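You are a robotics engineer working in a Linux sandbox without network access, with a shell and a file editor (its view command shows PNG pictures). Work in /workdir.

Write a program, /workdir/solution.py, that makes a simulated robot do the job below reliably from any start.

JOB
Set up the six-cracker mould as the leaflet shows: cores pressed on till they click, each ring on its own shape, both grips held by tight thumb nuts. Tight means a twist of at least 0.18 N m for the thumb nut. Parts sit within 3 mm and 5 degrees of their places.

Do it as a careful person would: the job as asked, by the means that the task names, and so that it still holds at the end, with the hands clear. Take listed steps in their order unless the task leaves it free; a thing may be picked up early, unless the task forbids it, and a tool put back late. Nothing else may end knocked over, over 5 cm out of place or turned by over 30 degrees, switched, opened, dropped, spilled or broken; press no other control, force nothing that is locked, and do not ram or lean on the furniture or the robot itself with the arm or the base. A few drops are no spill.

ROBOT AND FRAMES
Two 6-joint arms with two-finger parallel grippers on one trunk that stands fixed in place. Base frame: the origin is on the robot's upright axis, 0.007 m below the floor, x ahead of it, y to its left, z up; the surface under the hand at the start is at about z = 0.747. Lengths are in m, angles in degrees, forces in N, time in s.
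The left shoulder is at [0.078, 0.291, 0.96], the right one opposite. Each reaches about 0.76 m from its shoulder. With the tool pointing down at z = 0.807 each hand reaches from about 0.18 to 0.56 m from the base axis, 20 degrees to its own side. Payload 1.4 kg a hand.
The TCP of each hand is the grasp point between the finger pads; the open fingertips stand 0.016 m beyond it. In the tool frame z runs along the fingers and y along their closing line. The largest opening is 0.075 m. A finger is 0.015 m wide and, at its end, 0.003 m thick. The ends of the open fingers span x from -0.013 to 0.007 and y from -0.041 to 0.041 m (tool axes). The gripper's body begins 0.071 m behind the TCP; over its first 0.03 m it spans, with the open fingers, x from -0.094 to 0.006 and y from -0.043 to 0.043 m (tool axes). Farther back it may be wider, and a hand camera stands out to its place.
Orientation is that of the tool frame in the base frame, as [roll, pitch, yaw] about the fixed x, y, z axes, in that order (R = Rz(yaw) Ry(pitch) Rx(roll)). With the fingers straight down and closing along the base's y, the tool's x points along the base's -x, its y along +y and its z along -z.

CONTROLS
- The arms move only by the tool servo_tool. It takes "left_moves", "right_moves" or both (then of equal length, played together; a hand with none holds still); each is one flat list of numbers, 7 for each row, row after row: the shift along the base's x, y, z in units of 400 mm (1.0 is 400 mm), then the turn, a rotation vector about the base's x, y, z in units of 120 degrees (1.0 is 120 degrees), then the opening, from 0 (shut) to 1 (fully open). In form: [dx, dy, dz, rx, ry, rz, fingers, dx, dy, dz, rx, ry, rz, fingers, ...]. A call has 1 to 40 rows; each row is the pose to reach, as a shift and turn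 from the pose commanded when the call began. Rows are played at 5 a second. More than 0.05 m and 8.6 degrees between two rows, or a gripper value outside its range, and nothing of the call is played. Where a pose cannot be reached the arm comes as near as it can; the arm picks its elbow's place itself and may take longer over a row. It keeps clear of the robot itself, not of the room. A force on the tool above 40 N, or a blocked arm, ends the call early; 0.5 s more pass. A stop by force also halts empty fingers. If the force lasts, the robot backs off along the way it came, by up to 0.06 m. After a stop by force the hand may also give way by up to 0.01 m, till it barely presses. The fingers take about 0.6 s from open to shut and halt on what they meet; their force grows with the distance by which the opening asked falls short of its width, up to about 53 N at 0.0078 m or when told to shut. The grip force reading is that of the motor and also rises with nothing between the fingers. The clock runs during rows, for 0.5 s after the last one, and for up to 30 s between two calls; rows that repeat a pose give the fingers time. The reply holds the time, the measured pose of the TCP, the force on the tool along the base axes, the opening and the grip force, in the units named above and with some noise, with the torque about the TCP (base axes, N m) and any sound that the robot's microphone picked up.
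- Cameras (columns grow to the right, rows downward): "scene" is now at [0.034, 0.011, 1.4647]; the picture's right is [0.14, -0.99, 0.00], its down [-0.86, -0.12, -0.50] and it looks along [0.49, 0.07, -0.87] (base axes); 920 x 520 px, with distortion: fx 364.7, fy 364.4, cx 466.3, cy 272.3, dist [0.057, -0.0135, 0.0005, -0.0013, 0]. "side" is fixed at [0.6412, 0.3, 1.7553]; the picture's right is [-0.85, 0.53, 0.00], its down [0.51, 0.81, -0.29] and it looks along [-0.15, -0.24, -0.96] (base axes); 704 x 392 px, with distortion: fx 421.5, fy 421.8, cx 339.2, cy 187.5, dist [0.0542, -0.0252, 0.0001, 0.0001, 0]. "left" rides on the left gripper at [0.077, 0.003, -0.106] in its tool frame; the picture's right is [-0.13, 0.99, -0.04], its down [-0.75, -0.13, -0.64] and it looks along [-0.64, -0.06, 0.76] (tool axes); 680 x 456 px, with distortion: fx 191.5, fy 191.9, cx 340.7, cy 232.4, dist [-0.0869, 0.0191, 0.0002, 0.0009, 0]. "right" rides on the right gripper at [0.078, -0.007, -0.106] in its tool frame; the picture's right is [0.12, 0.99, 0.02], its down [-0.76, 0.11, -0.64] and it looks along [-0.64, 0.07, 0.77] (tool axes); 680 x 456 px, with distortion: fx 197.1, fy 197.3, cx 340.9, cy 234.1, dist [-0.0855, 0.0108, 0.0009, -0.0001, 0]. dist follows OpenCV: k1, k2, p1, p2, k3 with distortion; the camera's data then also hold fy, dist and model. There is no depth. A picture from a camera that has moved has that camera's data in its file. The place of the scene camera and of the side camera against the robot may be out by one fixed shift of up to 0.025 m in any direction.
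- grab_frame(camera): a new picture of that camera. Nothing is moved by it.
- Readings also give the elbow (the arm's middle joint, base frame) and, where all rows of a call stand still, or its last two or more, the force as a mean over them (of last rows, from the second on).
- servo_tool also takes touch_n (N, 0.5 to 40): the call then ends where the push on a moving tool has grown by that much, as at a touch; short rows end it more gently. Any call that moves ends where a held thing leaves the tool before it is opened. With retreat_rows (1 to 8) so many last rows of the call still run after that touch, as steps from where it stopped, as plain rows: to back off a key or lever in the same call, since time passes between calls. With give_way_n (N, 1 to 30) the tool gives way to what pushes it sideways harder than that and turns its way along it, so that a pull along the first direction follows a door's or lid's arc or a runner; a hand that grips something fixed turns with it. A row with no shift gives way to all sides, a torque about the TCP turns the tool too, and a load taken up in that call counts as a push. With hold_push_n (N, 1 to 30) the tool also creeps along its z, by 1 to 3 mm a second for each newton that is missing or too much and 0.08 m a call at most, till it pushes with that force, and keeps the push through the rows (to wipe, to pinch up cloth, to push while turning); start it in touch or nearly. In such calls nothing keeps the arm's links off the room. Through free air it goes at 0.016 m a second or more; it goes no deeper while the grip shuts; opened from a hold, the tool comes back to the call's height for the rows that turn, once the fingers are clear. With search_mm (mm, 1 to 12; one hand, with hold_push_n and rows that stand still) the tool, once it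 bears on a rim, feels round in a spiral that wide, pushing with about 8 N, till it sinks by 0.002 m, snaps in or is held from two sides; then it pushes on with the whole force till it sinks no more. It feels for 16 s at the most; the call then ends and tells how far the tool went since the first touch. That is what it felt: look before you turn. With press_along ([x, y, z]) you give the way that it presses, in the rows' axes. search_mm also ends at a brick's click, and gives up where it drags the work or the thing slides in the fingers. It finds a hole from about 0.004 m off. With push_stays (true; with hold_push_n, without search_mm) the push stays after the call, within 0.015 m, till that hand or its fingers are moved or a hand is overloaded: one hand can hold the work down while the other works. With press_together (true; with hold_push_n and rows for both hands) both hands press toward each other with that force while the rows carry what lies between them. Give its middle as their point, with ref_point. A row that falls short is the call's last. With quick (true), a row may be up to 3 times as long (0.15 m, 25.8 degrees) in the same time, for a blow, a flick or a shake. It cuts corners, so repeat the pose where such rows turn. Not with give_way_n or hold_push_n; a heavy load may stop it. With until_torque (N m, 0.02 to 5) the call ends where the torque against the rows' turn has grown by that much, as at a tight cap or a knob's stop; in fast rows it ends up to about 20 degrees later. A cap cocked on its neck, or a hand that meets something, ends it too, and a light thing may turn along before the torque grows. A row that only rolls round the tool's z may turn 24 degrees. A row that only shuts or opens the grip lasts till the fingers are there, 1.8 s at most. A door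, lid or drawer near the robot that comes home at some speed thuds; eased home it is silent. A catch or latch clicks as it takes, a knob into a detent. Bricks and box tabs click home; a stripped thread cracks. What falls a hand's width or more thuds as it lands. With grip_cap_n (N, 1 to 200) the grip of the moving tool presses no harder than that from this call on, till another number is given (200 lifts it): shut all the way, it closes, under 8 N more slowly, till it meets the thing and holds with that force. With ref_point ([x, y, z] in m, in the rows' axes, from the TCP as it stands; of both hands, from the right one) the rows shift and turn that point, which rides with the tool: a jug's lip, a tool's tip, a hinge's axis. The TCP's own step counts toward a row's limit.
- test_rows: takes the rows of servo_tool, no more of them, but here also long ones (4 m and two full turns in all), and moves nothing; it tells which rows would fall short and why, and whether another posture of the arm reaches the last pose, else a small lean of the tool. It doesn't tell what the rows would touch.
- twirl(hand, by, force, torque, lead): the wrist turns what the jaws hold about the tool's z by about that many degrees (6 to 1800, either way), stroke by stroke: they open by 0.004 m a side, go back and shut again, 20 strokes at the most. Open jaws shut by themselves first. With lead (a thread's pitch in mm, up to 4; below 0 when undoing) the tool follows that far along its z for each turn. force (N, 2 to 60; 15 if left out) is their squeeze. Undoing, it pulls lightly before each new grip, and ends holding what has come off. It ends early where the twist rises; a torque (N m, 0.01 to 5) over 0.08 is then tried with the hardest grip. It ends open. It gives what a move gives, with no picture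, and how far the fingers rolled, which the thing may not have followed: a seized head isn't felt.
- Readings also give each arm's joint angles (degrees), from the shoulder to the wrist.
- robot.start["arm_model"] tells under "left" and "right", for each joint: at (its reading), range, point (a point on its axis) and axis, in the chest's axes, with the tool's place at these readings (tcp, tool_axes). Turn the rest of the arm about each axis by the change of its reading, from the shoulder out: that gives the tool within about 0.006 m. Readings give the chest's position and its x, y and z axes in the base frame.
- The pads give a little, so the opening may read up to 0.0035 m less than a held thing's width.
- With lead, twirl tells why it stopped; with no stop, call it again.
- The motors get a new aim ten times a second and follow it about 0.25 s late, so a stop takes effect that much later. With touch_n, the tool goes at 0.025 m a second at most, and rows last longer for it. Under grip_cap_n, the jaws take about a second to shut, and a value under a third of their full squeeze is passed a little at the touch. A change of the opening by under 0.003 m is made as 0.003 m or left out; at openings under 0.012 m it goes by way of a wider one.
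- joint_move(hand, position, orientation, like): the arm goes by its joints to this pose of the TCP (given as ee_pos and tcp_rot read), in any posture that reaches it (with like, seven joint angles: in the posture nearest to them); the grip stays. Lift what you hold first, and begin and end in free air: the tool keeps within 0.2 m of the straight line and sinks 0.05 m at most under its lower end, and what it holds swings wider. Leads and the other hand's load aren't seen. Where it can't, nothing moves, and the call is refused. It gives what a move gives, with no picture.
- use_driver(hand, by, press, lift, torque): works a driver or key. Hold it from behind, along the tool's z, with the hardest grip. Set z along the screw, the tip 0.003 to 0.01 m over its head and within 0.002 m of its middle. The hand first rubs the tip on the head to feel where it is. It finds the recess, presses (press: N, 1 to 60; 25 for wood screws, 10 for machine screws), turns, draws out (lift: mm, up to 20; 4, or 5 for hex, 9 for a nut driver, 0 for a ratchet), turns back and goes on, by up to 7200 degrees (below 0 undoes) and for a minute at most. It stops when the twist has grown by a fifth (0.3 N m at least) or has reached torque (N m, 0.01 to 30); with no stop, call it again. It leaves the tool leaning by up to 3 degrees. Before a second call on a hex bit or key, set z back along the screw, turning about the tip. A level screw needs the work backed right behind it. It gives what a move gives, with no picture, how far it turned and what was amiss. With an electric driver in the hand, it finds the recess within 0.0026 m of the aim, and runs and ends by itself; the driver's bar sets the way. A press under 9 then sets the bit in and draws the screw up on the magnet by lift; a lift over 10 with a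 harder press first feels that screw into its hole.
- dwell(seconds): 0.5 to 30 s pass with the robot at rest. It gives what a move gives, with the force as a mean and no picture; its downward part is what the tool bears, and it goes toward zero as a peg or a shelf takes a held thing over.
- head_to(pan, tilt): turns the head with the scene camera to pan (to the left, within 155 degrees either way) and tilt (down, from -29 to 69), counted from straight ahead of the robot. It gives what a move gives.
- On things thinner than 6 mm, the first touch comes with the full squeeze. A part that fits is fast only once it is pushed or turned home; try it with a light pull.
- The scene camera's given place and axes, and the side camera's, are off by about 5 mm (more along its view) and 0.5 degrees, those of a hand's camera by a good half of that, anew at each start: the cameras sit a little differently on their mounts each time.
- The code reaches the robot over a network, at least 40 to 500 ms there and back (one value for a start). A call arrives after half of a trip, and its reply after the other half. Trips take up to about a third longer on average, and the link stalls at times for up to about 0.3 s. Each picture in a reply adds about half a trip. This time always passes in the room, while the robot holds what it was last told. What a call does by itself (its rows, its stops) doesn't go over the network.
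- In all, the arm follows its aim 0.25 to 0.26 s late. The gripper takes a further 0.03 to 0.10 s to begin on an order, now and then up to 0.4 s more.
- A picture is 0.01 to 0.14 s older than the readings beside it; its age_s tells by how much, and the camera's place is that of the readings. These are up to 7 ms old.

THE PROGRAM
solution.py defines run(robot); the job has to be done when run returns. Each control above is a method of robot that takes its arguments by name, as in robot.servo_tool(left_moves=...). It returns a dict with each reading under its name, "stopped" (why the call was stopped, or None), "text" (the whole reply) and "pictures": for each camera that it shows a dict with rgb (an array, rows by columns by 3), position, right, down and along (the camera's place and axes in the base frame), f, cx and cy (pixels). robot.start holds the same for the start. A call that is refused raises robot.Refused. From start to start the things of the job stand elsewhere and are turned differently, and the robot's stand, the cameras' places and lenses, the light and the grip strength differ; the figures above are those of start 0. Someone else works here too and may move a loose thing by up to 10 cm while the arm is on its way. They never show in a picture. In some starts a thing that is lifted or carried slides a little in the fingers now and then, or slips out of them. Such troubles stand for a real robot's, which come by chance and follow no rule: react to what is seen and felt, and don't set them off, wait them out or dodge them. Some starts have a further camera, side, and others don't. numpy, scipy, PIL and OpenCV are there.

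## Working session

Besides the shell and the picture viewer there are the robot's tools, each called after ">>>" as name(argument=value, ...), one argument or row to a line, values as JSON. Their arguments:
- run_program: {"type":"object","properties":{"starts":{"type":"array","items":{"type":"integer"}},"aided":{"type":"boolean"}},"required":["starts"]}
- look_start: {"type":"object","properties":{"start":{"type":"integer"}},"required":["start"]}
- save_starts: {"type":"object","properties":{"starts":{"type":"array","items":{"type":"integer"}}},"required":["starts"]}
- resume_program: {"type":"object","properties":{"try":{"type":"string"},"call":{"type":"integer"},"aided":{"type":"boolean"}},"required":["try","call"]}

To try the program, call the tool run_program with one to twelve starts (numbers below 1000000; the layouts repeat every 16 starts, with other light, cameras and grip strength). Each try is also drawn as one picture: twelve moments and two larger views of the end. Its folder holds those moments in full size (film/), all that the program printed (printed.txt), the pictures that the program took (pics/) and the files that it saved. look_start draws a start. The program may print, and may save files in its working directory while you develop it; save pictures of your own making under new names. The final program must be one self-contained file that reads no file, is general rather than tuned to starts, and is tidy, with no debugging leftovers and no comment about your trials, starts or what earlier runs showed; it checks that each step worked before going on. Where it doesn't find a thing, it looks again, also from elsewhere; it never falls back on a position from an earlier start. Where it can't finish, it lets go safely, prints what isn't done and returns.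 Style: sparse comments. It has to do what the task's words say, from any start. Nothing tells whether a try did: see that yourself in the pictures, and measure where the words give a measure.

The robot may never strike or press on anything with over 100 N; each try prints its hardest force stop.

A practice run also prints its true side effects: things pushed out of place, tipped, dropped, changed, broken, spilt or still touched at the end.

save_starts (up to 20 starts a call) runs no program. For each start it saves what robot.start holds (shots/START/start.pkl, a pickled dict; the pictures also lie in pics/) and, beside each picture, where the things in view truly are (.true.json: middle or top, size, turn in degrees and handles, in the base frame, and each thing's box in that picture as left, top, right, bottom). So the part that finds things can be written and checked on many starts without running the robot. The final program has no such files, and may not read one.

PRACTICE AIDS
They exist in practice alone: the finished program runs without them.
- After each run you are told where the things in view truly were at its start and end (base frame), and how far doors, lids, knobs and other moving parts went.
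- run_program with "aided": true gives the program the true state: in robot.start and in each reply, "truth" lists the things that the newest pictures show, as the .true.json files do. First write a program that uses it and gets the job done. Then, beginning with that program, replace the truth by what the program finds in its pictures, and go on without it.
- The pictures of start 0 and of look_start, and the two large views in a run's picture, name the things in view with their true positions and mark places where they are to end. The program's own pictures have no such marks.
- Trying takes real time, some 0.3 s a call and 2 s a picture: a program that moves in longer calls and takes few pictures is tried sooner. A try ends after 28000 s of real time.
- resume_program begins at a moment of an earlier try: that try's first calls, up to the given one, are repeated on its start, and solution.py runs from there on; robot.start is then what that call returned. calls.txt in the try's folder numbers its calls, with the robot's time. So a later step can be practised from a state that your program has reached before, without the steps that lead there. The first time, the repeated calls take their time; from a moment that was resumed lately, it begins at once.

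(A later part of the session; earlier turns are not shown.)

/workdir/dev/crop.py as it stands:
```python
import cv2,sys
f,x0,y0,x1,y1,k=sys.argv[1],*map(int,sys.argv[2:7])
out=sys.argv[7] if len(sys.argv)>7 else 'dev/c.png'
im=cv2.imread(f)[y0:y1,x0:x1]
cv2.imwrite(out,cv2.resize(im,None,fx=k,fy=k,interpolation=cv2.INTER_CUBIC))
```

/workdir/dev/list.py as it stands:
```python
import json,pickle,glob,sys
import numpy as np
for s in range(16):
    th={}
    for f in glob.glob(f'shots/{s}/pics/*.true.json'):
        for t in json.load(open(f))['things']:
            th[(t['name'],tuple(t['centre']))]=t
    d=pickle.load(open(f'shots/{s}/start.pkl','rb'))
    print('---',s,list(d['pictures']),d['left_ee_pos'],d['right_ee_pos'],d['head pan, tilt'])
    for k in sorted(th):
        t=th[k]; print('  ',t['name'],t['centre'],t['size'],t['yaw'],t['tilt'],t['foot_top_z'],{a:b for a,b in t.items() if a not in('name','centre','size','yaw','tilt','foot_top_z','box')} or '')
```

View /workdir/dev/c1.png

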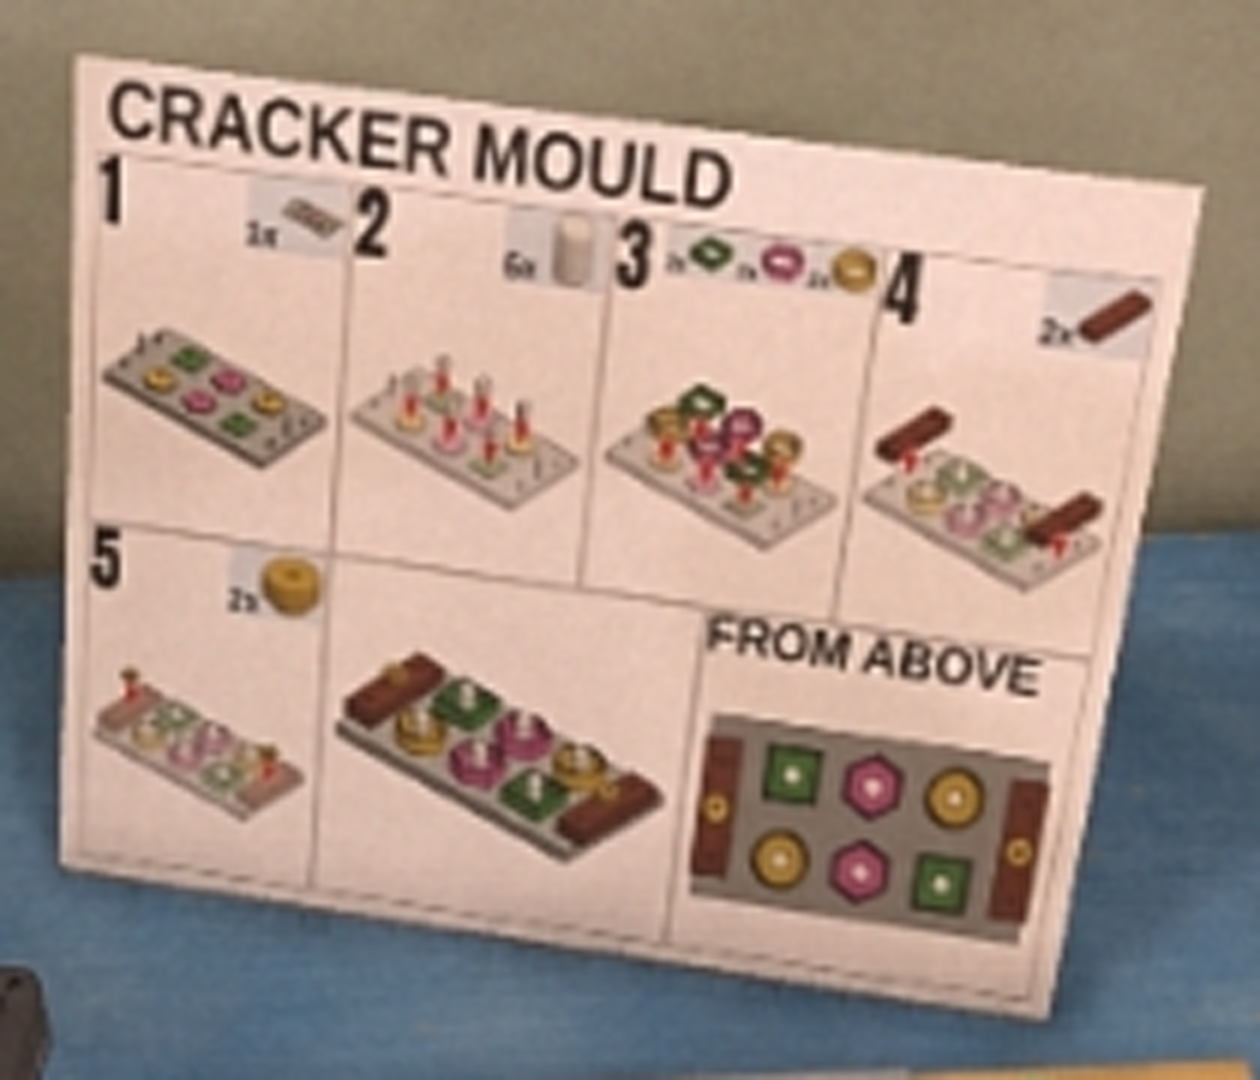

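View /workdir/dev/c2.png

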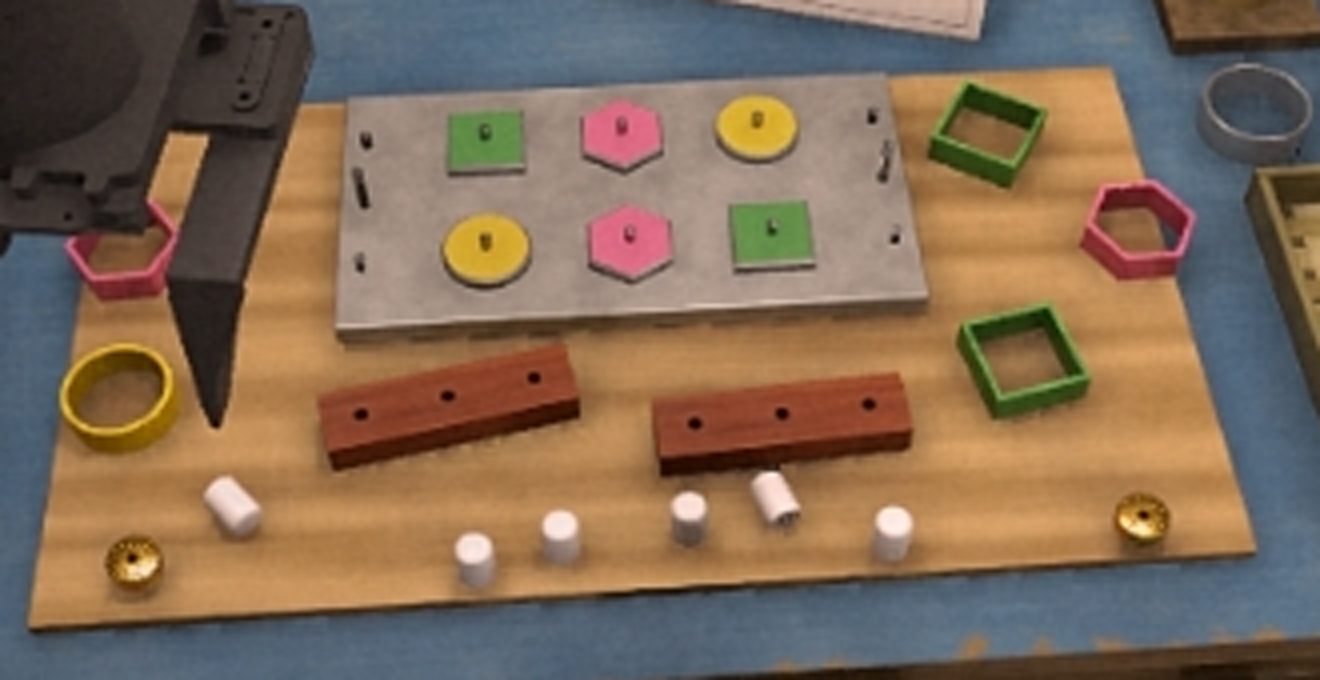

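```bash
cd /workdir; cat > dev/kin0.py <<'E'
import pickle,numpy as np
from scipy.spatial.transform import Rotation as Ro
np.set_printoptions(precision=4,suppress=True,linewidth=150)
for s in (0,2,13):
  d=pickle.load(open(f'shots/{s}/start.pkl','rb'))
  for h in ('left','right'):
    m=d['arm_model'][h]
    P=np.array(m['point']);A=np.array(m['axis']);at=np.radians(m['at'])
    tcp=np.array(m['tcp']);T=np.array(m['tool_axes']).T
    # zero config
    P=P.copy();A=A.copy()
    for i in range(7):
        if i==2: continue
        R=Ro.from_rotvec(-A[i]/np.linalg.norm(A[i])*(at[i]-(np.pi/2 if i==5 else 0))).as_matrix()
        for j in range(i+1,7):
            P[j]=P[i]+R@(P[j]-P[i]);A[j]=R@A[j]
        tcp=P[i]+R@(tcp-P[i]);T=R@T
    print(s,h,d['chest position'],d['chest axes']);print(np.hstack([P,A]));print(tcp);print(T)
E
python3 dev/kin0.py | head -60
```

```text
0 left [-0.0, 0.0, 0.9599] [[1.0, -0.0003, 0.0], [0.0003, 1.0, 0.0], [0.0, 0.0, 1.0]]
[[ 0.06    0.3    -0.0409  0.      0.     -1.    ]
 [ 0.08    0.3     0.      0.0001  1.      0.    ]
 [ 0.08    0.3     0.      0.      0.      0.    ]
 [ 0.0799  0.3     0.264   0.0001  1.     -0.    ]
 [ 0.0199  0.3     0.509   0.0001  1.     -0.    ]
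 [-0.0196  0.3     0.583  -1.0001  0.0001 -0.0002]
 [ 0.0198  0.3     0.6183  0.0002  0.     -1.    ]]
[0.0638 0.3    0.7493]
[[ 1.      0.     -0.0002]
 [-0.      1.     -0.    ]
 [ 0.0002  0.      1.    ]]
0 right [-0.0, 0.0, 0.9599] [[1.0, -0.0003, 0.0], [0.0003, 1.0, 0.0], [0.0, 0.0, 1.0]]
[[ 0.06   -0.3    -0.0409  0.      0.      1.    ]
 [ 0.08   -0.3    -0.      0.      0.9999  0.    ]
 [ 0.08   -0.3    -0.      0.      0.      0.    ]
 [ 0.08   -0.3     0.264   0.      0.9999 -0.    ]
 [ 0.02   -0.3     0.509   0.      0.9999  0.    ]
 [-0.0195 -0.3     0.5829  1.     -0.      0.0001]
 [ 0.02   -0.3001  0.6183 -0.0001  0.      1.    ]]
[ 0.064  -0.3     0.7492]
[[ 1.      0.0001 -0.0001]
 [-0.0001  1.      0.    ]
 [ 0.0002 -0.      1.    ]]
2 left [0.0, 0.0, 0.9599] [[1.0, 0.0, 0.0], [0.0, 1.0, 0.0], [0.0, 0.0, 1.0]]
[[ 0.06    0.3    -0.0409  0.      0.     -1.    ]
 [ 0.08    0.2999  0.      0.0001  0.9999  0.    ]
 [ 0.08    0.2999  0.      0.      0.      0.    ]
 [ 0.08    0.3     0.264   0.0001  0.9999  0.    ]
 [ 0.02    0.3     0.509   0.0001  0.9999 -0.    ]
 [-0.0195  0.3     0.583  -1.      0.0001  0.0001]
 [ 0.02    0.3     0.6183 -0.0001 -0.     -1.    ]]
[0.0641 0.3    0.7493]
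[[ 1.      0.      0.0001]
 [-0.      1.      0.    ]
 [-0.0001  0.      1.    ]]
2 right [0.0, 0.0, 0.9599] [[1.0, 0.0, 0.0], [0.0, 1.0, 0.0], [0.0, 0.0, 1.0]]
[[ 0.06   -0.3    -0.0409  0.      0.      1.    ]
 [ 0.08   -0.3     0.      0.      1.      0.    ]
 [ 0.08   -0.3     0.      0.      0.      0.    ]
 [ 0.0799 -0.2999  0.264   0.      1.     -0.    ]
 [ 0.0199 -0.3     0.5091  0.      1.      0.    ]
 [-0.0196 -0.2999  0.5831  1.     -0.      0.0001]
 [ 0.02   -0.3     0.6184 -0.0001  0.      1.    ]]
[ 0.0639 -0.2999  0.7494]
[[ 1.     -0.     -0.0001]
 [ 0.      1.      0.    ]
 [ 0.0001 -0.      1.    ]]
13 left [-0.0001, -0.0001, 0.96] [[1.0, 0.0, 0.0], [0.0, 1.0, 0.0], [0.0, 0.0, 1.0]]
[[ 0.06    0.3    -0.0409  0.      0.     -1.    ]
 [ 0.0799  0.3     0.     -0.      1.      0.    ]
 [ 0.0799  0.3     0.      0.      0.      0.    ]
 [ 0.08    0.3     0.2641 -0.      1.     -0.    ]
 [ 0.0201  0.2999  0.5091 -0.      1.      0.    ]
 [-0.0194  0.2999  0.583  -1.      0.      0.    ]
 [ 0.0202  0.3     0.6184 -0.      0.0001 -1.    ]]
[0.0641 0.3    0.7493]
[[ 1.     -0.      0.    ]
 [ 0.      1.     -0.0001]
 [ 0.      0.0001  1.    ]]
```

>>> save_starts(
  starts=[16,17,18,19,20,21,22,23,24,25,26,27,28,29,30,31,32,48,1000,2001],
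)

```text
shots/16: start.pkl, pics/000_scene.true.json, pics/000_right.true.json, pics/000_left.true.json, pics/000_side.true.json
shots/17: start.pkl, pics/000_scene.true.json, pics/000_right.true.json, pics/000_left.true.json, pics/000_side.true.json
shots/18: start.pkl, pics/000_scene.true.json, pics/000_right.true.json, pics/000_left.true.json, pics/000_side.true.json
shots/19: start.pkl, pics/000_scene.true.json, pics/000_right.true.json, pics/000_left.true.json, pics/000_side.true.json
shots/20: start.pkl, pics/000_scene.true.json, pics/000_right.true.json, pics/000_left.true.json, pics/000_side.true.json
shots/21: start.pkl, pics/000_scene.true.json, pics/000_right.true.json, pics/000_left.true.json, pics/000_side.true.json
shots/22: start.pkl, pics/000_scene.true.json, pics/000_right.true.json, pics/000_left.true.json, pics/000_side.true.json
shots/23: start.pkl, pics/000_scene.true.json, pics/000_right.true.json, pics/000_left.true.json, pics/000_side.true.json
shots/24: start.pkl, pics/000_scene.true.json, pics/000_right.true.json, pics/000_left.true.json, pics/000_side.true.json
shots/25: start.pkl, pics/000_scene.true.json, pics/000_right.true.json, pics/000_left.true.json, pics/000_side.true.json
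shots/26: start.pkl, pics/000_scene.true.json, pics/000_right.true.json, pics/000_left.true.json, pics/000_side.true.json
shots/27: start.pkl, pics/000_scene.true.json, pics/000_right.true.json, pics/000_left.true.json, pics/000_side.true.json
shots/28: start.pkl, pics/000_scene.true.json, pics/000_right.true.json, pics/000_left.true.json, pics/000_side.true.json
shots/29: start.pkl, pics/000_scene.true.json, pics/000_right.true.json, pics/000_left.true.json, pics/000_side.true.json
shots/30: start.pkl, pics/000_scene.true.json, pics/000_right.true.json, pics/000_left.true.json, pics/000_side.true.json
shots/31: start.pkl, pics/000_scene.true.json, pics/000_right.true.json, pics/000_left.true.json, pics/000_side.true.json
shots/32: start.pkl, pics/000_scene.true.json, pics/000_right.true.json, pics/000_left.true.json, pics/000_side.true.json
shots/48: start.pkl, pics/000_scene.true.json, pics/000_right.true.json, pics/000_left.true.json, pics/000_side.true.json
shots/1000: start.pkl, pics/000_scene.true.json, pics/000_right.true.json, pics/000_left.true.json, pics/000_side.true.json
shots/2001: start.pkl, pics/000_scene.true.json, pics/000_right.true.json, pics/000_left.true.json, pics/000_side.true.json
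```

```bash
cd /workdir; sed -i 's/for s in range(16):/for s in map(int,sys.argv[1:]):/' dev/list.py; python3 dev/list.py 16 32 48 | cut -c1-100; python3 - <<'E'
import json,glob,collections
import numpy as np
c=collections.Counter()
for f in glob.glob('/workdir/shots/*/pics/000_side.true.json'):
    s=f.split('/')[3]
    for t in json.load(open(f))['things']:
        c[(t['name'],t['tilt'] if t['tilt'] in(0,90,180) else 'other')]+=1
print(c)
E
```

```text
--- 16 ['scene', 'right', 'left', 'side'] [0.3416, 0.1997, 0.9766] [0.3115, -0.1295, 0.9808] [2.8, 6
   mould core [0.292, 0.14, 0.755] [0.017, 0.017, 0.025] -129.0 90 [0.747, 0.764] 
   mould core [0.316, -0.01, 0.764] [0.017, 0.017, 0.025] 74.0 90 [0.756, 0.773] 
   mould core [0.319, -0.083, 0.764] [0.017, 0.017, 0.025] -97.0 90 [0.756, 0.773] 
   mould core [0.322, 0.064, 0.764] [0.017, 0.017, 0.025] 60.0 90 [0.756, 0.773] 
   mould core [0.332, 0.107, 0.768] [0.017, 0.017, 0.025] 144.0 0 [0.756, 0.781] 
   mould core [0.393, 0.211, 0.764] [0.017, 0.017, 0.025] 46.0 90 [0.756, 0.773] 
   round ring [0.447, -0.223, 0.765] [0.054, 0.054, 0.019] -37.0 0 [0.756, 0.775] 
   round ring [0.702, 0.274, 0.761] [0.054, 0.054, 0.019] -53.0 11 [0.744, 0.778] 
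   six-sided ring [0.354, -0.178, 0.765] [0.052, 0.06, 0.019] 37.0 0 [0.756, 0.775] 
   six-sided ring [0.529, 0.263, 0.765] [0.052, 0.06, 0.019] -44.0 0 [0.756, 0.775] 
   square ring [0.452, 0.314, 0.765] [0.05, 0.05, 0.019] -28.0 0 [0.756, 0.775] 
   square ring [0.57, -0.22, 0.765] [0.05, 0.05, 0.019] -106.0 0 [0.756, 0.775] 
   thumb nut [0.277, -0.143, 0.763] [0.025, 0.025, 0.014] 152.0 0 [0.756, 0.77] 
   thumb nut [0.322, 0.266, 0.754] [0.025, 0.025, 0.014] -180.0 0 [0.747, 0.761] 
   wooden grip [0.37, -0.025, 0.765] [0.125, 0.035, 0.019] 86.0 0 [0.756, 0.775] 
   wooden grip [0.429, 0.158, 0.765] [0.125, 0.035, 0.019] 63.0 0 [0.756, 0.775] 
--- 32 ['scene', 'right', 'left', 'side'] [0.3013, 0.1407, 0.977] [0.2657, -0.0665, 1.0045] [-3.6, 6
   mould core [0.292, 0.14, 0.755] [0.017, 0.017, 0.025] -129.0 90 [0.747, 0.764] 
   mould core [0.316, -0.009, 0.764] [0.017, 0.017, 0.025] 74.0 90 [0.756, 0.773] 
   mould core [0.319, -0.083, 0.764] [0.017, 0.017, 0.025] -97.0 90 [0.756, 0.773] 
   mould core [0.322, 0.064, 0.764] [0.017, 0.017, 0.025] 60.0 90 [0.756, 0.773] 
   mould core [0.332, 0.107, 0.768] [0.017, 0.017, 0.025] 144.0 0 [0.756, 0.781] 
   mould core [0.393, 0.211, 0.764] [0.017, 0.017, 0.025] 46.0 90 [0.756, 0.773] 
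   round ring [0.447, -0.223, 0.765] [0.054, 0.054, 0.019] -37.0 0 [0.756, 0.775] 
   round ring [0.702, 0.274, 0.761] [0.054, 0.054, 0.019] -53.0 11 [0.744, 0.778] 
   six-sided ring [0.354, -0.178, 0.765] [0.052, 0.06, 0.019] 37.0 0 [0.756, 0.775] 
   six-sided ring [0.529, 0.263, 0.765] [0.052, 0.06, 0.019] -44.0 0 [0.756, 0.775] 
   square ring [0.452, 0.314, 0.765] [0.05, 0.05, 0.019] -28.0 0 [0.756, 0.775] 
   square ring [0.57, -0.22, 0.765] [0.05, 0.05, 0.019] -106.0 0 [0.756, 0.775] 
   thumb nut [0.278, -0.143, 0.763] [0.025, 0.025, 0.014] 152.0 0 [0.756, 0.77] 
   thumb nut [0.322, 0.266, 0.754] [0.025, 0.025, 0.014] -180.0 0 [0.747, 0.761] 
   wooden grip [0.37, -0.025, 0.765] [0.125, 0.035, 0.019] 86.0 0 [0.756, 0.775] 
   wooden grip [0.428, 0.158, 0.765] [0.125, 0.035, 0.019] 63.0 0 [0.756, 0.775] 
--- 48 ['scene', 'right', 'left', 'side'] [0.2961, 0.1554, 0.977] [0.3154, -0.1059, 0.977] [14.6, 56
   mould core [0.292, 0.14, 0.755] [0.017, 0.017, 0.025] -129.0 90 [0.747, 0.764] 
   mould core [0.316, -0.01, 0.764] [0.017, 0.017, 0.025] 74.0 90 [0.756, 0.773] 
   mould core [0.319, -0.083, 0.764] [0.017, 0.017, 0.025] -97.0 90 [0.756, 0.773] 
   mould core [0.322, 0.064, 0.764] [0.017, 0.017, 0.025] 60.0 90 [0.756, 0.773] 
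   mould core [0.332, 0.107, 0.768] [0.017, 0.017, 0.025] 144.0 0 [0.756, 0.781] 
   mould core [0.393, 0.211, 0.764] [0.017, 0.017, 0.025] 46.0 90 [0.756, 0.773] 
   round ring [0.447, -0.223, 0.765] [0.054, 0.054, 0.019] -37.0 0 [0.756, 0.775] 
   round ring [0.702, 0.274, 0.761] [0.054, 0.054, 0.019] -53.0 11 [0.744, 0.778] 
   six-sided ring [0.354, -0.178, 0.765] [0.052, 0.06, 0.019] 37.0 0 [0.756, 0.775] 
   six-sided ring [0.529, 0.263, 0.765] [0.052, 0.06, 0.019] -44.0 0 [0.756, 0.775] 
   square ring [0.452, 0.314, 0.765] [0.05, 0.05, 0.019] -28.0 0 [0.756, 0.775] 
   square ring [0.57, -0.22, 0.765] [0.05, 0.05, 0.019] -106.0 0 [0.756, 0.775] 
   thumb nut [0.277, -0.143, 0.763] [0.025, 0.025, 0.014] 152.0 0 [0.756, 0.77] 
   thumb nut [0.322, 0.266, 0.754] [0.025, 0.025, 0.014] -180.0 0 [0.747, 0.761] 
   wooden grip [0.37, -0.025, 0.765] [0.125, 0.035, 0.019] 86.0 0 [0.756, 0.775] 
   wooden grip [0.429, 0.158, 0.765] [0.125, 0.035, 0.019] 63.0 0 [0.756, 0.775] 
Counter({('mould core', 90): 148, ('six-sided ring', 0): 72, ('wooden grip', 0): 72, ('thumb nut', 0): 69, ('square ring', 0): 68, ('mould core', 0): 68, ('round ring', 0): 60, ('round ring', 'other'): 12, ('square ring', 'other'): 4, ('thumb nut', 'other'): 3})
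```

```bash
cd /workdir; cat > dev/common.py <<'E'
import pickle,json,glob,numpy as np,cv2
np.set_printoptions(precision=4,suppress=True,linewidth=160)
def load(s): return pickle.load(open(f'/workdir/shots/{s}/start.pkl','rb'))
def truth(s):
    th={}
    for f in glob.glob(f'/workdir/shots/{s}/pics/*.true.json'):
        for t in json.load(open(f))['things']: th[(t['name'],tuple(t['centre']))]=t
    return [th[k] for k in sorted(th)]
def proj(p,X):
    R=np.array([p['right'],p['down'],p['along']]);c=(X-np.array(p['position']))@R.T
    x=c[...,0]/c[...,2];y=c[...,1]/c[...,2];k1,k2,p1,p2,k3=p['dist'];r=x*x+y*y;g=1+k1*r+k2*r*r+k3*r**3
    return np.stack([p['f']*(x*g+2*p1*x*y+p2*(r+2*x*x))+p['cx'],p['fy']*(y*g+p1*(r+2*y*y)+2*p2*x*y)+p['cy']],-1)
def ortho(p,z,x0,x1,y0,y1,res):
    xs=np.arange(x1,x0,-res);ys=np.arange(y1,y0,-res)
    X,Y=np.meshgrid(xs,ys,indexing='ij')
    uv=proj(p,np.stack([X,Y,np.full_like(X,z)],-1)).astype(np.float32)
    return cv2.remap(p['rgb'],uv[...,0],uv[...,1],cv2.INTER_CUBIC)
E
cat > dev/o1.py <<'E'
from common import *
ims=[]
for s in range(16):
    d=load(s);T=truth(s)
    z=np.median([t['foot_top_z'][0] for t in T])
    im=ortho(d['pictures']['side'],z+0.012,0.2,0.9,-0.6,0.7,0.0026)[...,::-1].copy()
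    for r,col in((0.49,(0,255,0)),(0.555,(0,255,255)),(0.66,(0,0,255))):
        for y in(0.3,-0.3):
            cv2.circle(im,(int((0.7-y)/0.0026),int((0.9-0.06)/0.0026)),int(r/0.0026),col,1)
    cv2.putText(im,str(s),(5,30),0,1,(0,255,0),2)
    ims.append(im)
cv2.imwrite('m0.png',np.vstack([np.hstack(ims[i:i+3]) for i in range(0,15,3)]))
E
cd dev; python3 o1.py
```

```text
(no output)
```

View /workdir/dev/m0.png

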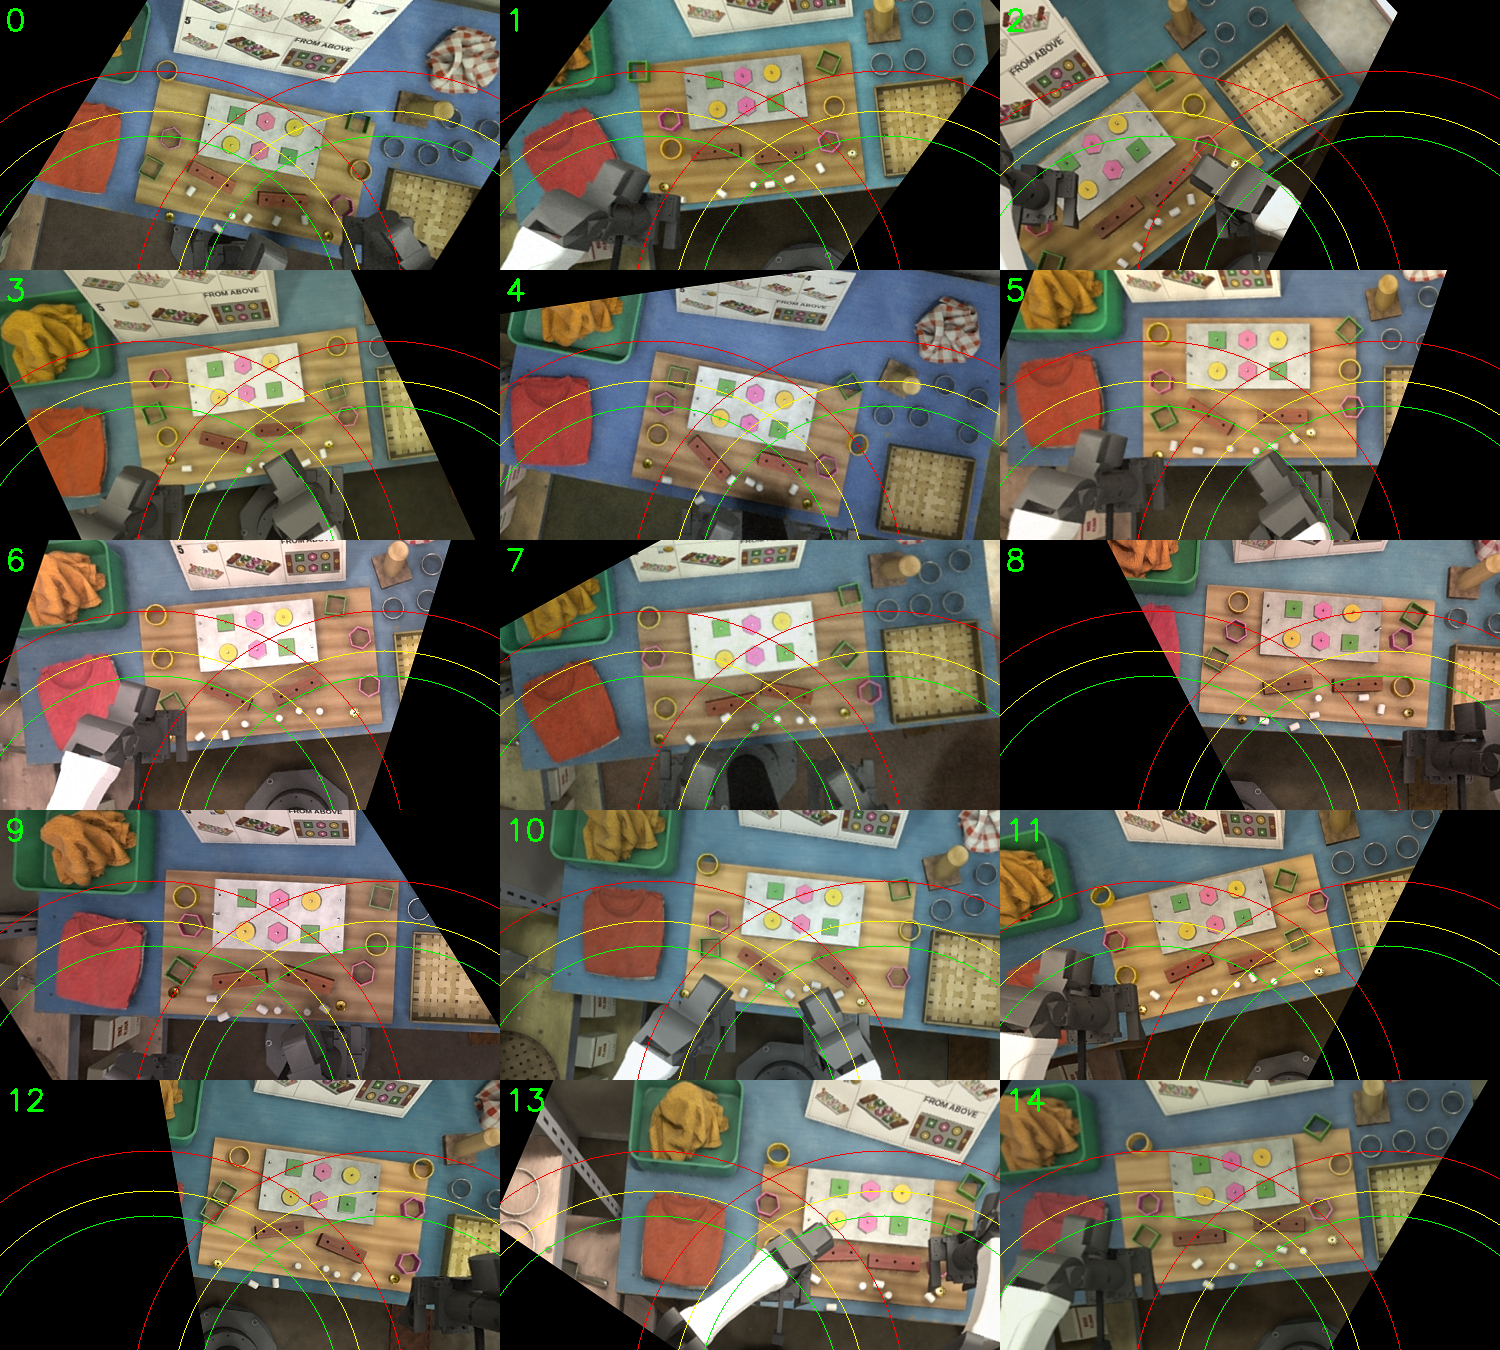

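```bash
cd /workdir
cat > solution.py <<'E'
import os, sys, pickle, time
import numpy as np
from scipy.spatial.transform import Rotation as Ro

def run(robot):
    print(os.getcwd(), os.listdir('.'), os.path.exists('/workdir/dev/common.py'), sys.version)
    print([a for a in dir(robot) if not a.startswith('_')])
    print(robot.start.keys())
    print(robot.start.get('truth'))
    t=time.time()
    r=robot.servo_tool(left_moves=[0,0.1,0,0,0,0,1, 0,0.2,0,0,0,0,1],right_moves=[0,-0.1,0,0,0,0,1, 0,-0.2,0,0,0,0,1])
    print(time.time()-t, r['text'], list(r), list(r['pictures']))
    t=time.time()
    r=robot.grab_frame(camera='left')
    print(time.time()-t, r['text'], list(r), list(r['pictures']))
    t=time.time()
    r=robot.dwell(seconds=0.5)
    print(time.time()-t, r['text'], list(r), list(r['pictures']))
    t=time.time()
    r=robot.test_rows(left_moves=[1.5,0,0,0,0,0,1])
    print(time.time()-t, r['text'], list(r))
    t=time.time()
    r=robot.head_to(pan=0,tilt=55)
    print(time.time()-t, r['text'], list(r), list(r['pictures']))
    t=time.time()
    r=robot.joint_move(hand='left',position=[0.35,0.3,0.9],orientation=[180,0,180])
    print(time.time()-t, r['text'], list(r), list(r['pictures']))
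    t=time.time()
    r=robot.servo_tool(left_moves=[0,0,0,0,0,0,0]*3)
    print(time.time()-t, r['text'], list(r), list(r['pictures']))
E
```

```text
(no output)
```

>>> run_program(
  starts=[0],
  aided=true,
)

```text
start 0: the program ran to its end; ended at 6 s after 7 calls; force stops 0; side effects: none; picture: runs/003_start0/film.png
truly, at the start (base frame, m): round ring middle [0.702, 0.274, 0.761], turned -53.0 degrees; six-sided ring middle [0.529, 0.263, 0.765], turned -44.0 degrees; square ring middle [0.452, 0.314, 0.765], turned -28.0 degrees; round ring middle [0.447, -0.223, 0.765], turned -37.0 degrees; six-sided ring middle [0.354, -0.178, 0.765], turned 37.0 degrees; square ring middle [0.57, -0.22, 0.765], turned -106.0 degrees; wooden grip middle [0.429, 0.158, 0.765], turned 63.0 degrees; wooden grip middle [0.37, -0.025, 0.765], turned 86.0 degrees; mould core middle [0.393, 0.211, 0.764], turned 46.0 degrees; mould core middle [0.292, 0.14, 0.755], turned -129.0 degrees; mould core middle [0.332, 0.107, 0.768], turned 144.0 degrees; mould core middle [0.322, 0.064, 0.764], turned 60.0 degrees; mould core middle [0.316, -0.01, 0.764], turned 74.0 degrees; mould core middle [0.319, -0.083, 0.764], turned -97.0 degrees; thumb nut middle [0.322, 0.266, 0.754], turned -180.0 degrees; thumb nut middle [0.277, -0.143, 0.763], turned 152.0 degrees
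truly, at the end (base frame, m): round ring middle [0.702, 0.274, 0.761], turned -53.0 degrees; six-sided ring middle [0.529, 0.263, 0.765], turned -44.0 degrees; square ring middle [0.452, 0.314, 0.765], turned -28.0 degrees; round ring middle [0.447, -0.223, 0.765], turned -37.0 degrees; six-sided ring middle [0.354, -0.178, 0.765], turned 37.0 degrees; square ring middle [0.57, -0.22, 0.765], turned -106.0 degrees; wooden grip middle [0.429, 0.158, 0.765], turned 63.0 degrees; wooden grip middle [0.37, -0.025, 0.765], turned 86.0 degrees; mould core middle [0.393, 0.211, 0.764], turned 46.0 degrees; mould core middle [0.292, 0.14, 0.755], turned -129.0 degrees; mould core middle [0.332, 0.107, 0.768], turned 144.0 degrees; mould core middle [0.322, 0.064, 0.764], turned 60.0 degrees; mould core middle [0.316, -0.01, 0.764], turned 74.0 degrees; mould core middle [0.319, -0.083, 0.764], turned -97.0 degrees; thumb nut middle [0.322, 0.266, 0.754], turned -180.0 degrees; thumb nut middle [0.277, -0.143, 0.763], turned 152.0 degrees
5789523124694824 t: 4.6
left_ee_pos: [0.3518, 0.2994, 0.8995]
left_tcp_rot: [180.0, 0.1, -179.8]
left_contact_force: [0.7, -0.6, -0.3]
left_torque: [0.02, 0.04, 0.04]
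left_finger_gap: 0.0751
left_gripper_force: 0.1
left_joint angles: [0.0, 16.3, 0.0, 104.4, 59.2, 90.0, 0.2]
left_elbow: [0.1541, 0.3001, 1.2131]
right_ee_pos: [0.3116, -0.1943, 0.9756]
right_tcp_rot: [179.7, -0.3, 179.9]
right_contact_force: [2.8, 0.9, 0.6]
right_torque: [-0.01, 0.02, -0.03]
right_finger_gap: 0.0751
right_gripper_force: 0.0
right_joint angles: [19.4, 9.3, 0.0, 95.6, 75.3, 89.6, 19.5]
right_elbow: [0.1189, -0.2789, 1.2211]
chest position: [-0.0, 0.0, 0.9599]
chest axes: [[1.0, 0.0, -0.0001], [0.0, 1.0, 0.0], [0.0001, 0.0, 1.0]]
head pan, tilt: [-0.1, 54.9] ['stopped', 'text', 't', 'left_ee_pos', 'left_tcp_rot', 'left_contact_force', 'left_torque', 'left_finger_gap', 'left_gripper_force', 'left_joint angles', 'left_elbow', 'right_ee_pos', 'right_tcp_rot', 'right_contact_force', 'right_torque', 'right_finger_gap', 'right_gripper_force', 'right_joint angles', 'right_elbow', 'chest position', 'chest axes', 'head pan, tilt', 'truth', 'pictures'] []
0.771221399307251 t: 6.2
left_ee_pos: [0.3515, 0.2994, 0.8995]
left_tcp_rot: [180.0, 0.0, -179.8]
left_contact_force: [2.9, 0.2, -0.1]
left_mean force: [2.82, -0.23, -0.08]
left_torque: [-0.03, -0.01, 0.0]
left_finger_gap: 0.0
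left_gripper_force: 40.9
left_joint angles: [0.1, 16.3, 0.0, 104.4, 59.3, 90.0, 0.2]
left_elbow: [0.1541, 0.3001, 1.2131]
right_ee_pos: [0.3115, -0.1943, 0.9756]
right_tcp_rot: [179.7, -0.3, 179.9]
right_contact_force: [3.0, 1.3, 0.8]
right_mean force: [3.22, 1.47, 1.41]
right_torque: [-0.02, 0.01, 0.0]
right_finger_gap: 0.0751
right_gripper_force: 0.0
right_joint angles: [19.4, 9.3, 0.0, 95.6, 75.3, 89.6, 19.5]
right_elbow: [0.1189, -0.2789, 1.2211]
left joints allow a turn about the tool's z of: [120.0, -120.0]
chest position: [-0.0, 0.0, 0.9599]
chest axes: [[1.0, 0.0, 0.0], [0.0, 1.0, 0.0], [0.0, 0.0, 1.0]]
head pan, tilt: [-0.1, 54.9] ['stopped', 'text', 't', 'left_ee_pos', 'left_tcp_rot', 'left_contact_force', 'left_mean force', 'left_torque', 'left_finger_gap', 'left_gripper_force', 'left_joint angles', 'left_elbow', 'right_ee_pos', 'right_tcp_rot', 'right_contact_force', 'right_mean force', 'right_torque', 'right_finger_gap', 'right_gripper_force', 'right_joint angles', 'right_elbow', "left joints allow a turn about the tool's z of", 'chest position', 'chest axes', 'head pan, tilt', 'truth', 'pictures'] []
```

```bash
cd /workdir; ls -R runs/003_start0 | head -40; cat runs/003_start0/calls.txt | cut -c1-300; grep -v '^left_\|^right_\|^chest' runs/003_start0/printed.txt | cut -c1-900
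```

```text
runs/003_start0:
calls.txt
film
film.png
pics
printed.txt
solution.py

runs/003_start0/film:
00_0s.png
01_0s.png
02_0s.png
03_6s.png
04_6s.png
05_6s.png
06_6s.png
07_6s.png
08_6s.png
09_6s.png
10_6s.png
11_6s.png

runs/003_start0/pics:
000_left.json
000_left.png
000_right.json
000_right.png
000_scene.json
000_scene.png
000_side.json
000_side.png
002_left.json
002_left.png
1 1.0 s servo_tool
2 1.1 s grab_frame
3 2.3 s dwell
4 2.4 s test_rows
5 3.6 s head_to
6 4.6 s joint_move
7 6.2 s servo_tool
/workdir/runs/003_start0 ['.link', 'solution.py', 'printed.txt', 'pics'] True 3.13.15 (main, Aug  5 2026, 12:25:43) [GCC 15.3.0]
['Refused', 'start']
dict_keys(['stopped', 'text', 't', 'left_ee_pos', 'left_tcp_rot', 'left_contact_force', 'left_torque', 'left_finger_gap', 'left_gripper_force', 'left_joint angles', 'left_elbow', 'right_ee_pos', 'right_tcp_rot', 'right_contact_force', 'right_torque', 'right_finger_gap', 'right_gripper_force', 'right_joint angles', 'right_elbow', 'chest position', 'chest axes', 'head pan, tilt', 'truth', 'pictures', 'arm_model'])
[{'name': 'round ring', 'centre': [0.702, 0.274, 0.761], 'size': [0.054, 0.054, 0.019], 'yaw': -53.0, 'tilt': 11, 'foot_top_z': [0.744, 0.778]}, {'name': 'six-sided ring', 'centre': [0.529, 0.263, 0.765], 'size': [0.052, 0.06, 0.019], 'yaw': -44.0, 'tilt': 0, 'foot_top_z': [0.756, 0.775]}, {'name': 'square ring', 'centre': [0.452, 0.314, 0.765], 'size': [0.05, 0.05, 0.019], 'yaw': -28.0, 'tilt': 0, 'foot_top_z': [0.756, 0.775]}, {'name': 'round ring', 'centre': [0.447, -0.223, 0.765], 'size': [0.054, 0.054, 0.019], 'yaw': -37.0, 'tilt': 0, 'foot_top_z': [0.756, 0.775]}, {'name': 'six-sided ring', 'centre': [0.354, -0.178, 0.765], 'size': [0.052, 0.06, 0.019], 'yaw': 37.0, 'tilt': 0, 'foot_top_z': [0.756, 0.775]},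 {'name': 'square ring', 'centre': [0.57, -0.22, 0.765], 'size': [0.05, 0.05, 0.019], 'yaw': -106.0, 'tilt': 0, 'foot_top_z': [0.756, 0.775]}, {'name': 'wooden grip', 'centre': [
0.595588207244873 t: 1.0
left joints allow a turn about the tool's z of: [130.0, -110.0]
right joints allow a turn about the tool's z of: [100.0, -140.0]
head pan, tilt: [7.8, 60.1] ['stopped', 'text', 't', 'left_ee_pos', 'left_tcp_rot', 'left_contact_force', 'left_torque', 'left_finger_gap', 'left_gripper_force', 'left_joint angles', 'left_elbow', 'right_ee_pos', 'right_tcp_rot', 'right_contact_force', 'right_torque', 'right_finger_gap', 'right_gripper_force', 'right_joint angles', 'right_elbow', "left joints allow a turn about the tool's z of", "right joints allow a turn about the tool's z of", 'chest position', 'chest axes', 'head pan, tilt', 'truth', 'pictures'] []
0.6427242755889893 taken ['stopped', 'text', 'taken', 'truth', 'pictures'] ['left']
0.5959265232086182 t: 2.3
head pan, tilt: [7.8, 60.1] ['stopped', 'text', 't', 'left_ee_pos', 'left_tcp_rot', 'left_contact_force', 'left_mean force', 'left_torque', 'left_finger_gap', 'left_gripper_force', 'left_joint angles', 'left_elbow', 'right_ee_pos', 'right_tcp_rot', 'right_contact_force', 'right_mean force', 'right_torque', 'right_finger_gap', 'right_gripper_force', 'right_joint angles', 'right_elbow', 'chest position', 'chest axes', 'head pan, tilt', 'truth', 'pictures'] []
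0.14160871505737305 left hand would fall short: row 1 (row 1: joint 4 at its end (1 is at the shoulder); short by 0.547 m and 0.0 degrees; no clear posture reaches the last pose from here) ['stopped', 'text', 'left hand would fall short', 'truth', 'pictures']
0.570784330368042 t: 3.6
head pan, tilt: [-0.1, 54.9] ['stopped', 'text', 't', 'left_ee_pos', 'left_tcp_rot', 'left_contact_force', 'left_torque', 'left_finger_gap', 'left_gripper_force', 'left_joint angles', 'left_elbow', 'right_ee_pos', 'right_tcp_rot', 'right_contact_force', 'right_torque', 'right_finger_gap', 'right_gripper_force', 'right_joint angles', 'right_elbow', 'chest position', 'chest axes', 'head pan, tilt', 'truth', 'pictures'] []
0.5789523124694824 t: 4.6
head pan, tilt: [-0.1, 54.9] ['stopped', 'text', 't', 'left_ee_pos', 'left_tcp_rot', 'left_contact_force', 'left_torque', 'left_finger_gap', 'left_gripper_force', 'left_joint angles', 'left_elbow', 'right_ee_pos', 'right_tcp_rot', 'right_contact_force', 'right_torque', 'right_finger_gap', 'right_gripper_force', 'right_joint angles', 'right_elbow', 'chest position', 'chest axes', 'head pan, tilt', 'truth', 'pictures'] []
0.771221399307251 t: 6.2
left joints allow a turn about the tool's z of: [120.0, -120.0]
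head pan, tilt: [-0.1, 54.9] ['stopped', 'text', 't', 'left_ee_pos', 'left_tcp_rot', 'left_contact_force', 'left_mean force', 'left_torque', 'left_finger_gap', 'left_gripper_force', 'left_joint angles', 'left_elbow', 'right_ee_pos', 'right_tcp_rot', 'right_contact_force', 'right_mean force', 'right_torque', 'right_finger_gap', 'right_gripper_force', 'right_joint angles', 'right_elbow', "left joints allow a turn about the tool's z of", 'chest position', 'chest axes', 'head pan, tilt', 'truth', 'pictures'] []
```

```bash
cd /workdir; cat > dev/kin.py <<'E'
import numpy as np
from scipy.spatial.transform import Rotation as Ro
def Rx(a): c,s=np.cos(a),np.sin(a); return np.array([[1,0,0],[0,c,-s],[0,s,c]])
def Ry(a): c,s=np.cos(a),np.sin(a); return np.array([[c,0,s],[0,1,0],[-s,0,c]])
def Rz(a): c,s=np.cos(a),np.sin(a); return np.array([[c,-s,0],[s,c,0],[0,0,1]])
SG={'left':-1,'right':1}
LO=np.radians([-148,-88,2,-88,-88,-118]);HI=np.radians([173,118,175,88,88,118])
def fk(h,q):
    s=SG[h];p=np.array([0.06,-0.3*s,0.96]);R=Rz(s*q[0])
    p=p+R@[0.02,0,0];R=R@Ry(q[1]);p=p+R@[0,0,0.264];R=R@Ry(q[2]);p=p+R@[-0.06,0,0.245]
    R=R@Ry(q[3]);p=p+R@[0,0,0.074];R=R@Rx(s*q[4])@Rz(s*q[5]);return p+R@[0.044,0,0.1663],R
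def ik(h,p,R):
    s=SG[h];w=p-R@[0.044,0,0.1663]-[0.06,-0.3*s,0.96]
    a=np.arctan2(w[1],w[0]);M=Rz(-a)@R
    b=np.arctan2(M[0,2],M[2,2])%(2*np.pi);c=-np.arcsin(np.clip(M[1,2],-1,1));d=np.arctan2(M[1,0],M[1,1])
    r=np.hypot(w[0],w[1])-0.02-0.074*np.sin(b);z=w[2]-0.074*np.cos(b)
    L1,L2=0.264,np.hypot(.06,.245);o=np.arctan2(.06,.245)
    k=(r*r+z*z-L1*L1-L2*L2)/(2*L1*L2)
    if abs(k)>1: return None
    e=np.arccos(k);q2=np.arctan2(r,z)-np.arctan2(L2*np.sin(e),L1+L2*k);q3=e+o
    return np.array([s*a,q2,q3,b-q2-q3,s*c,s*d])
def tool(psi,th): return Rz(psi)@Ry(np.pi-th)
if __name__=='__main__':
    from common import *
    d=load(0)
    for h in SG:
        q=np.radians(np.delete(d[h+'_joint angles'],2));q[4]-=np.pi/2
        p,R=fk(h,q);print(p,d[h+'_ee_pos'],np.degrees(ik(h,p,R)),np.degrees(q))
    print('max reach, rows psi rel. bearing, cols theta')
    ths=list(range(-75,76,15));print('    ',ths)
    for psi in range(0,181,15):
        row=[]
        for th in ths:
            best=0
            for r in np.arange(0.2,0.8,0.005):
                q=ik('left',np.array([0.06+r,0.3,0.785]),tool(np.radians(psi),np.radians(th)))
                if q is not None and (q>LO).all() and (q<HI).all() and q[2]>np.radians(25): best=r
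            row.append(best)
        print(psi,np.round(row,3))
E
cd dev; python3 kin.py
```

```text
[0.2869 0.1698 1.0276] [0.287, 0.1699, 1.0276] [25.4  6.9 86.4 86.5 -0.5 25.4] [25.4  6.9 86.4 86.5 -0.5 25.4]
[ 0.3121 -0.1141  0.9776] [0.3121, -0.1144, 0.9774] [31.9 16.7 85.9 77.  -0.5 31.7] [31.9 16.7 85.9 77.  -0.5 31.7]
max reach, rows psi rel. bearing, cols theta
     [-75, -60, -45, -30, -15, 0, 15, 30, 45, 60, 75]
0 [0.    0.2   0.27  0.345 0.42  0.485 0.545 0.61  0.67  0.715 0.745]
15 [0.    0.205 0.275 0.35  0.425 0.485 0.545 0.61  0.665 0.71  0.74 ]
30 [0.    0.22  0.29  0.365 0.435 0.49  0.545 0.6   0.65  0.695 0.72 ]
45 [0.    0.245 0.32  0.39  0.45  0.495 0.54  0.585 0.625 0.665 0.69 ]
60 [0.205 0.29  0.365 0.425 0.47  0.505 0.535 0.565 0.595 0.62  0.645]
75 [0.255 0.355 0.425 0.465 0.49  0.515 0.53  0.545 0.555 0.555 0.545]
90 [0.345 0.455 0.49  0.505 0.52  0.525 0.525 0.52  0.51  0.475 0.   ]
105 [0.515 0.54  0.55  0.55  0.545 0.535 0.52  0.5   0.    0.    0.   ]
120 [0.45  0.615 0.61  0.595 0.575 0.55  0.    0.    0.    0.    0.   ]
135 [0.28  0.315 0.335 0.315 0.245 0.    0.    0.    0.    0.    0.   ]
150 [0.21  0.225 0.    0.    0.    0.    0.    0.    0.    0.    0.   ]
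165 [0 0 0 0 0 0 0 0 0 0 0]
180 [0 0 0 0 0 0 0 0 0 0 0]
```

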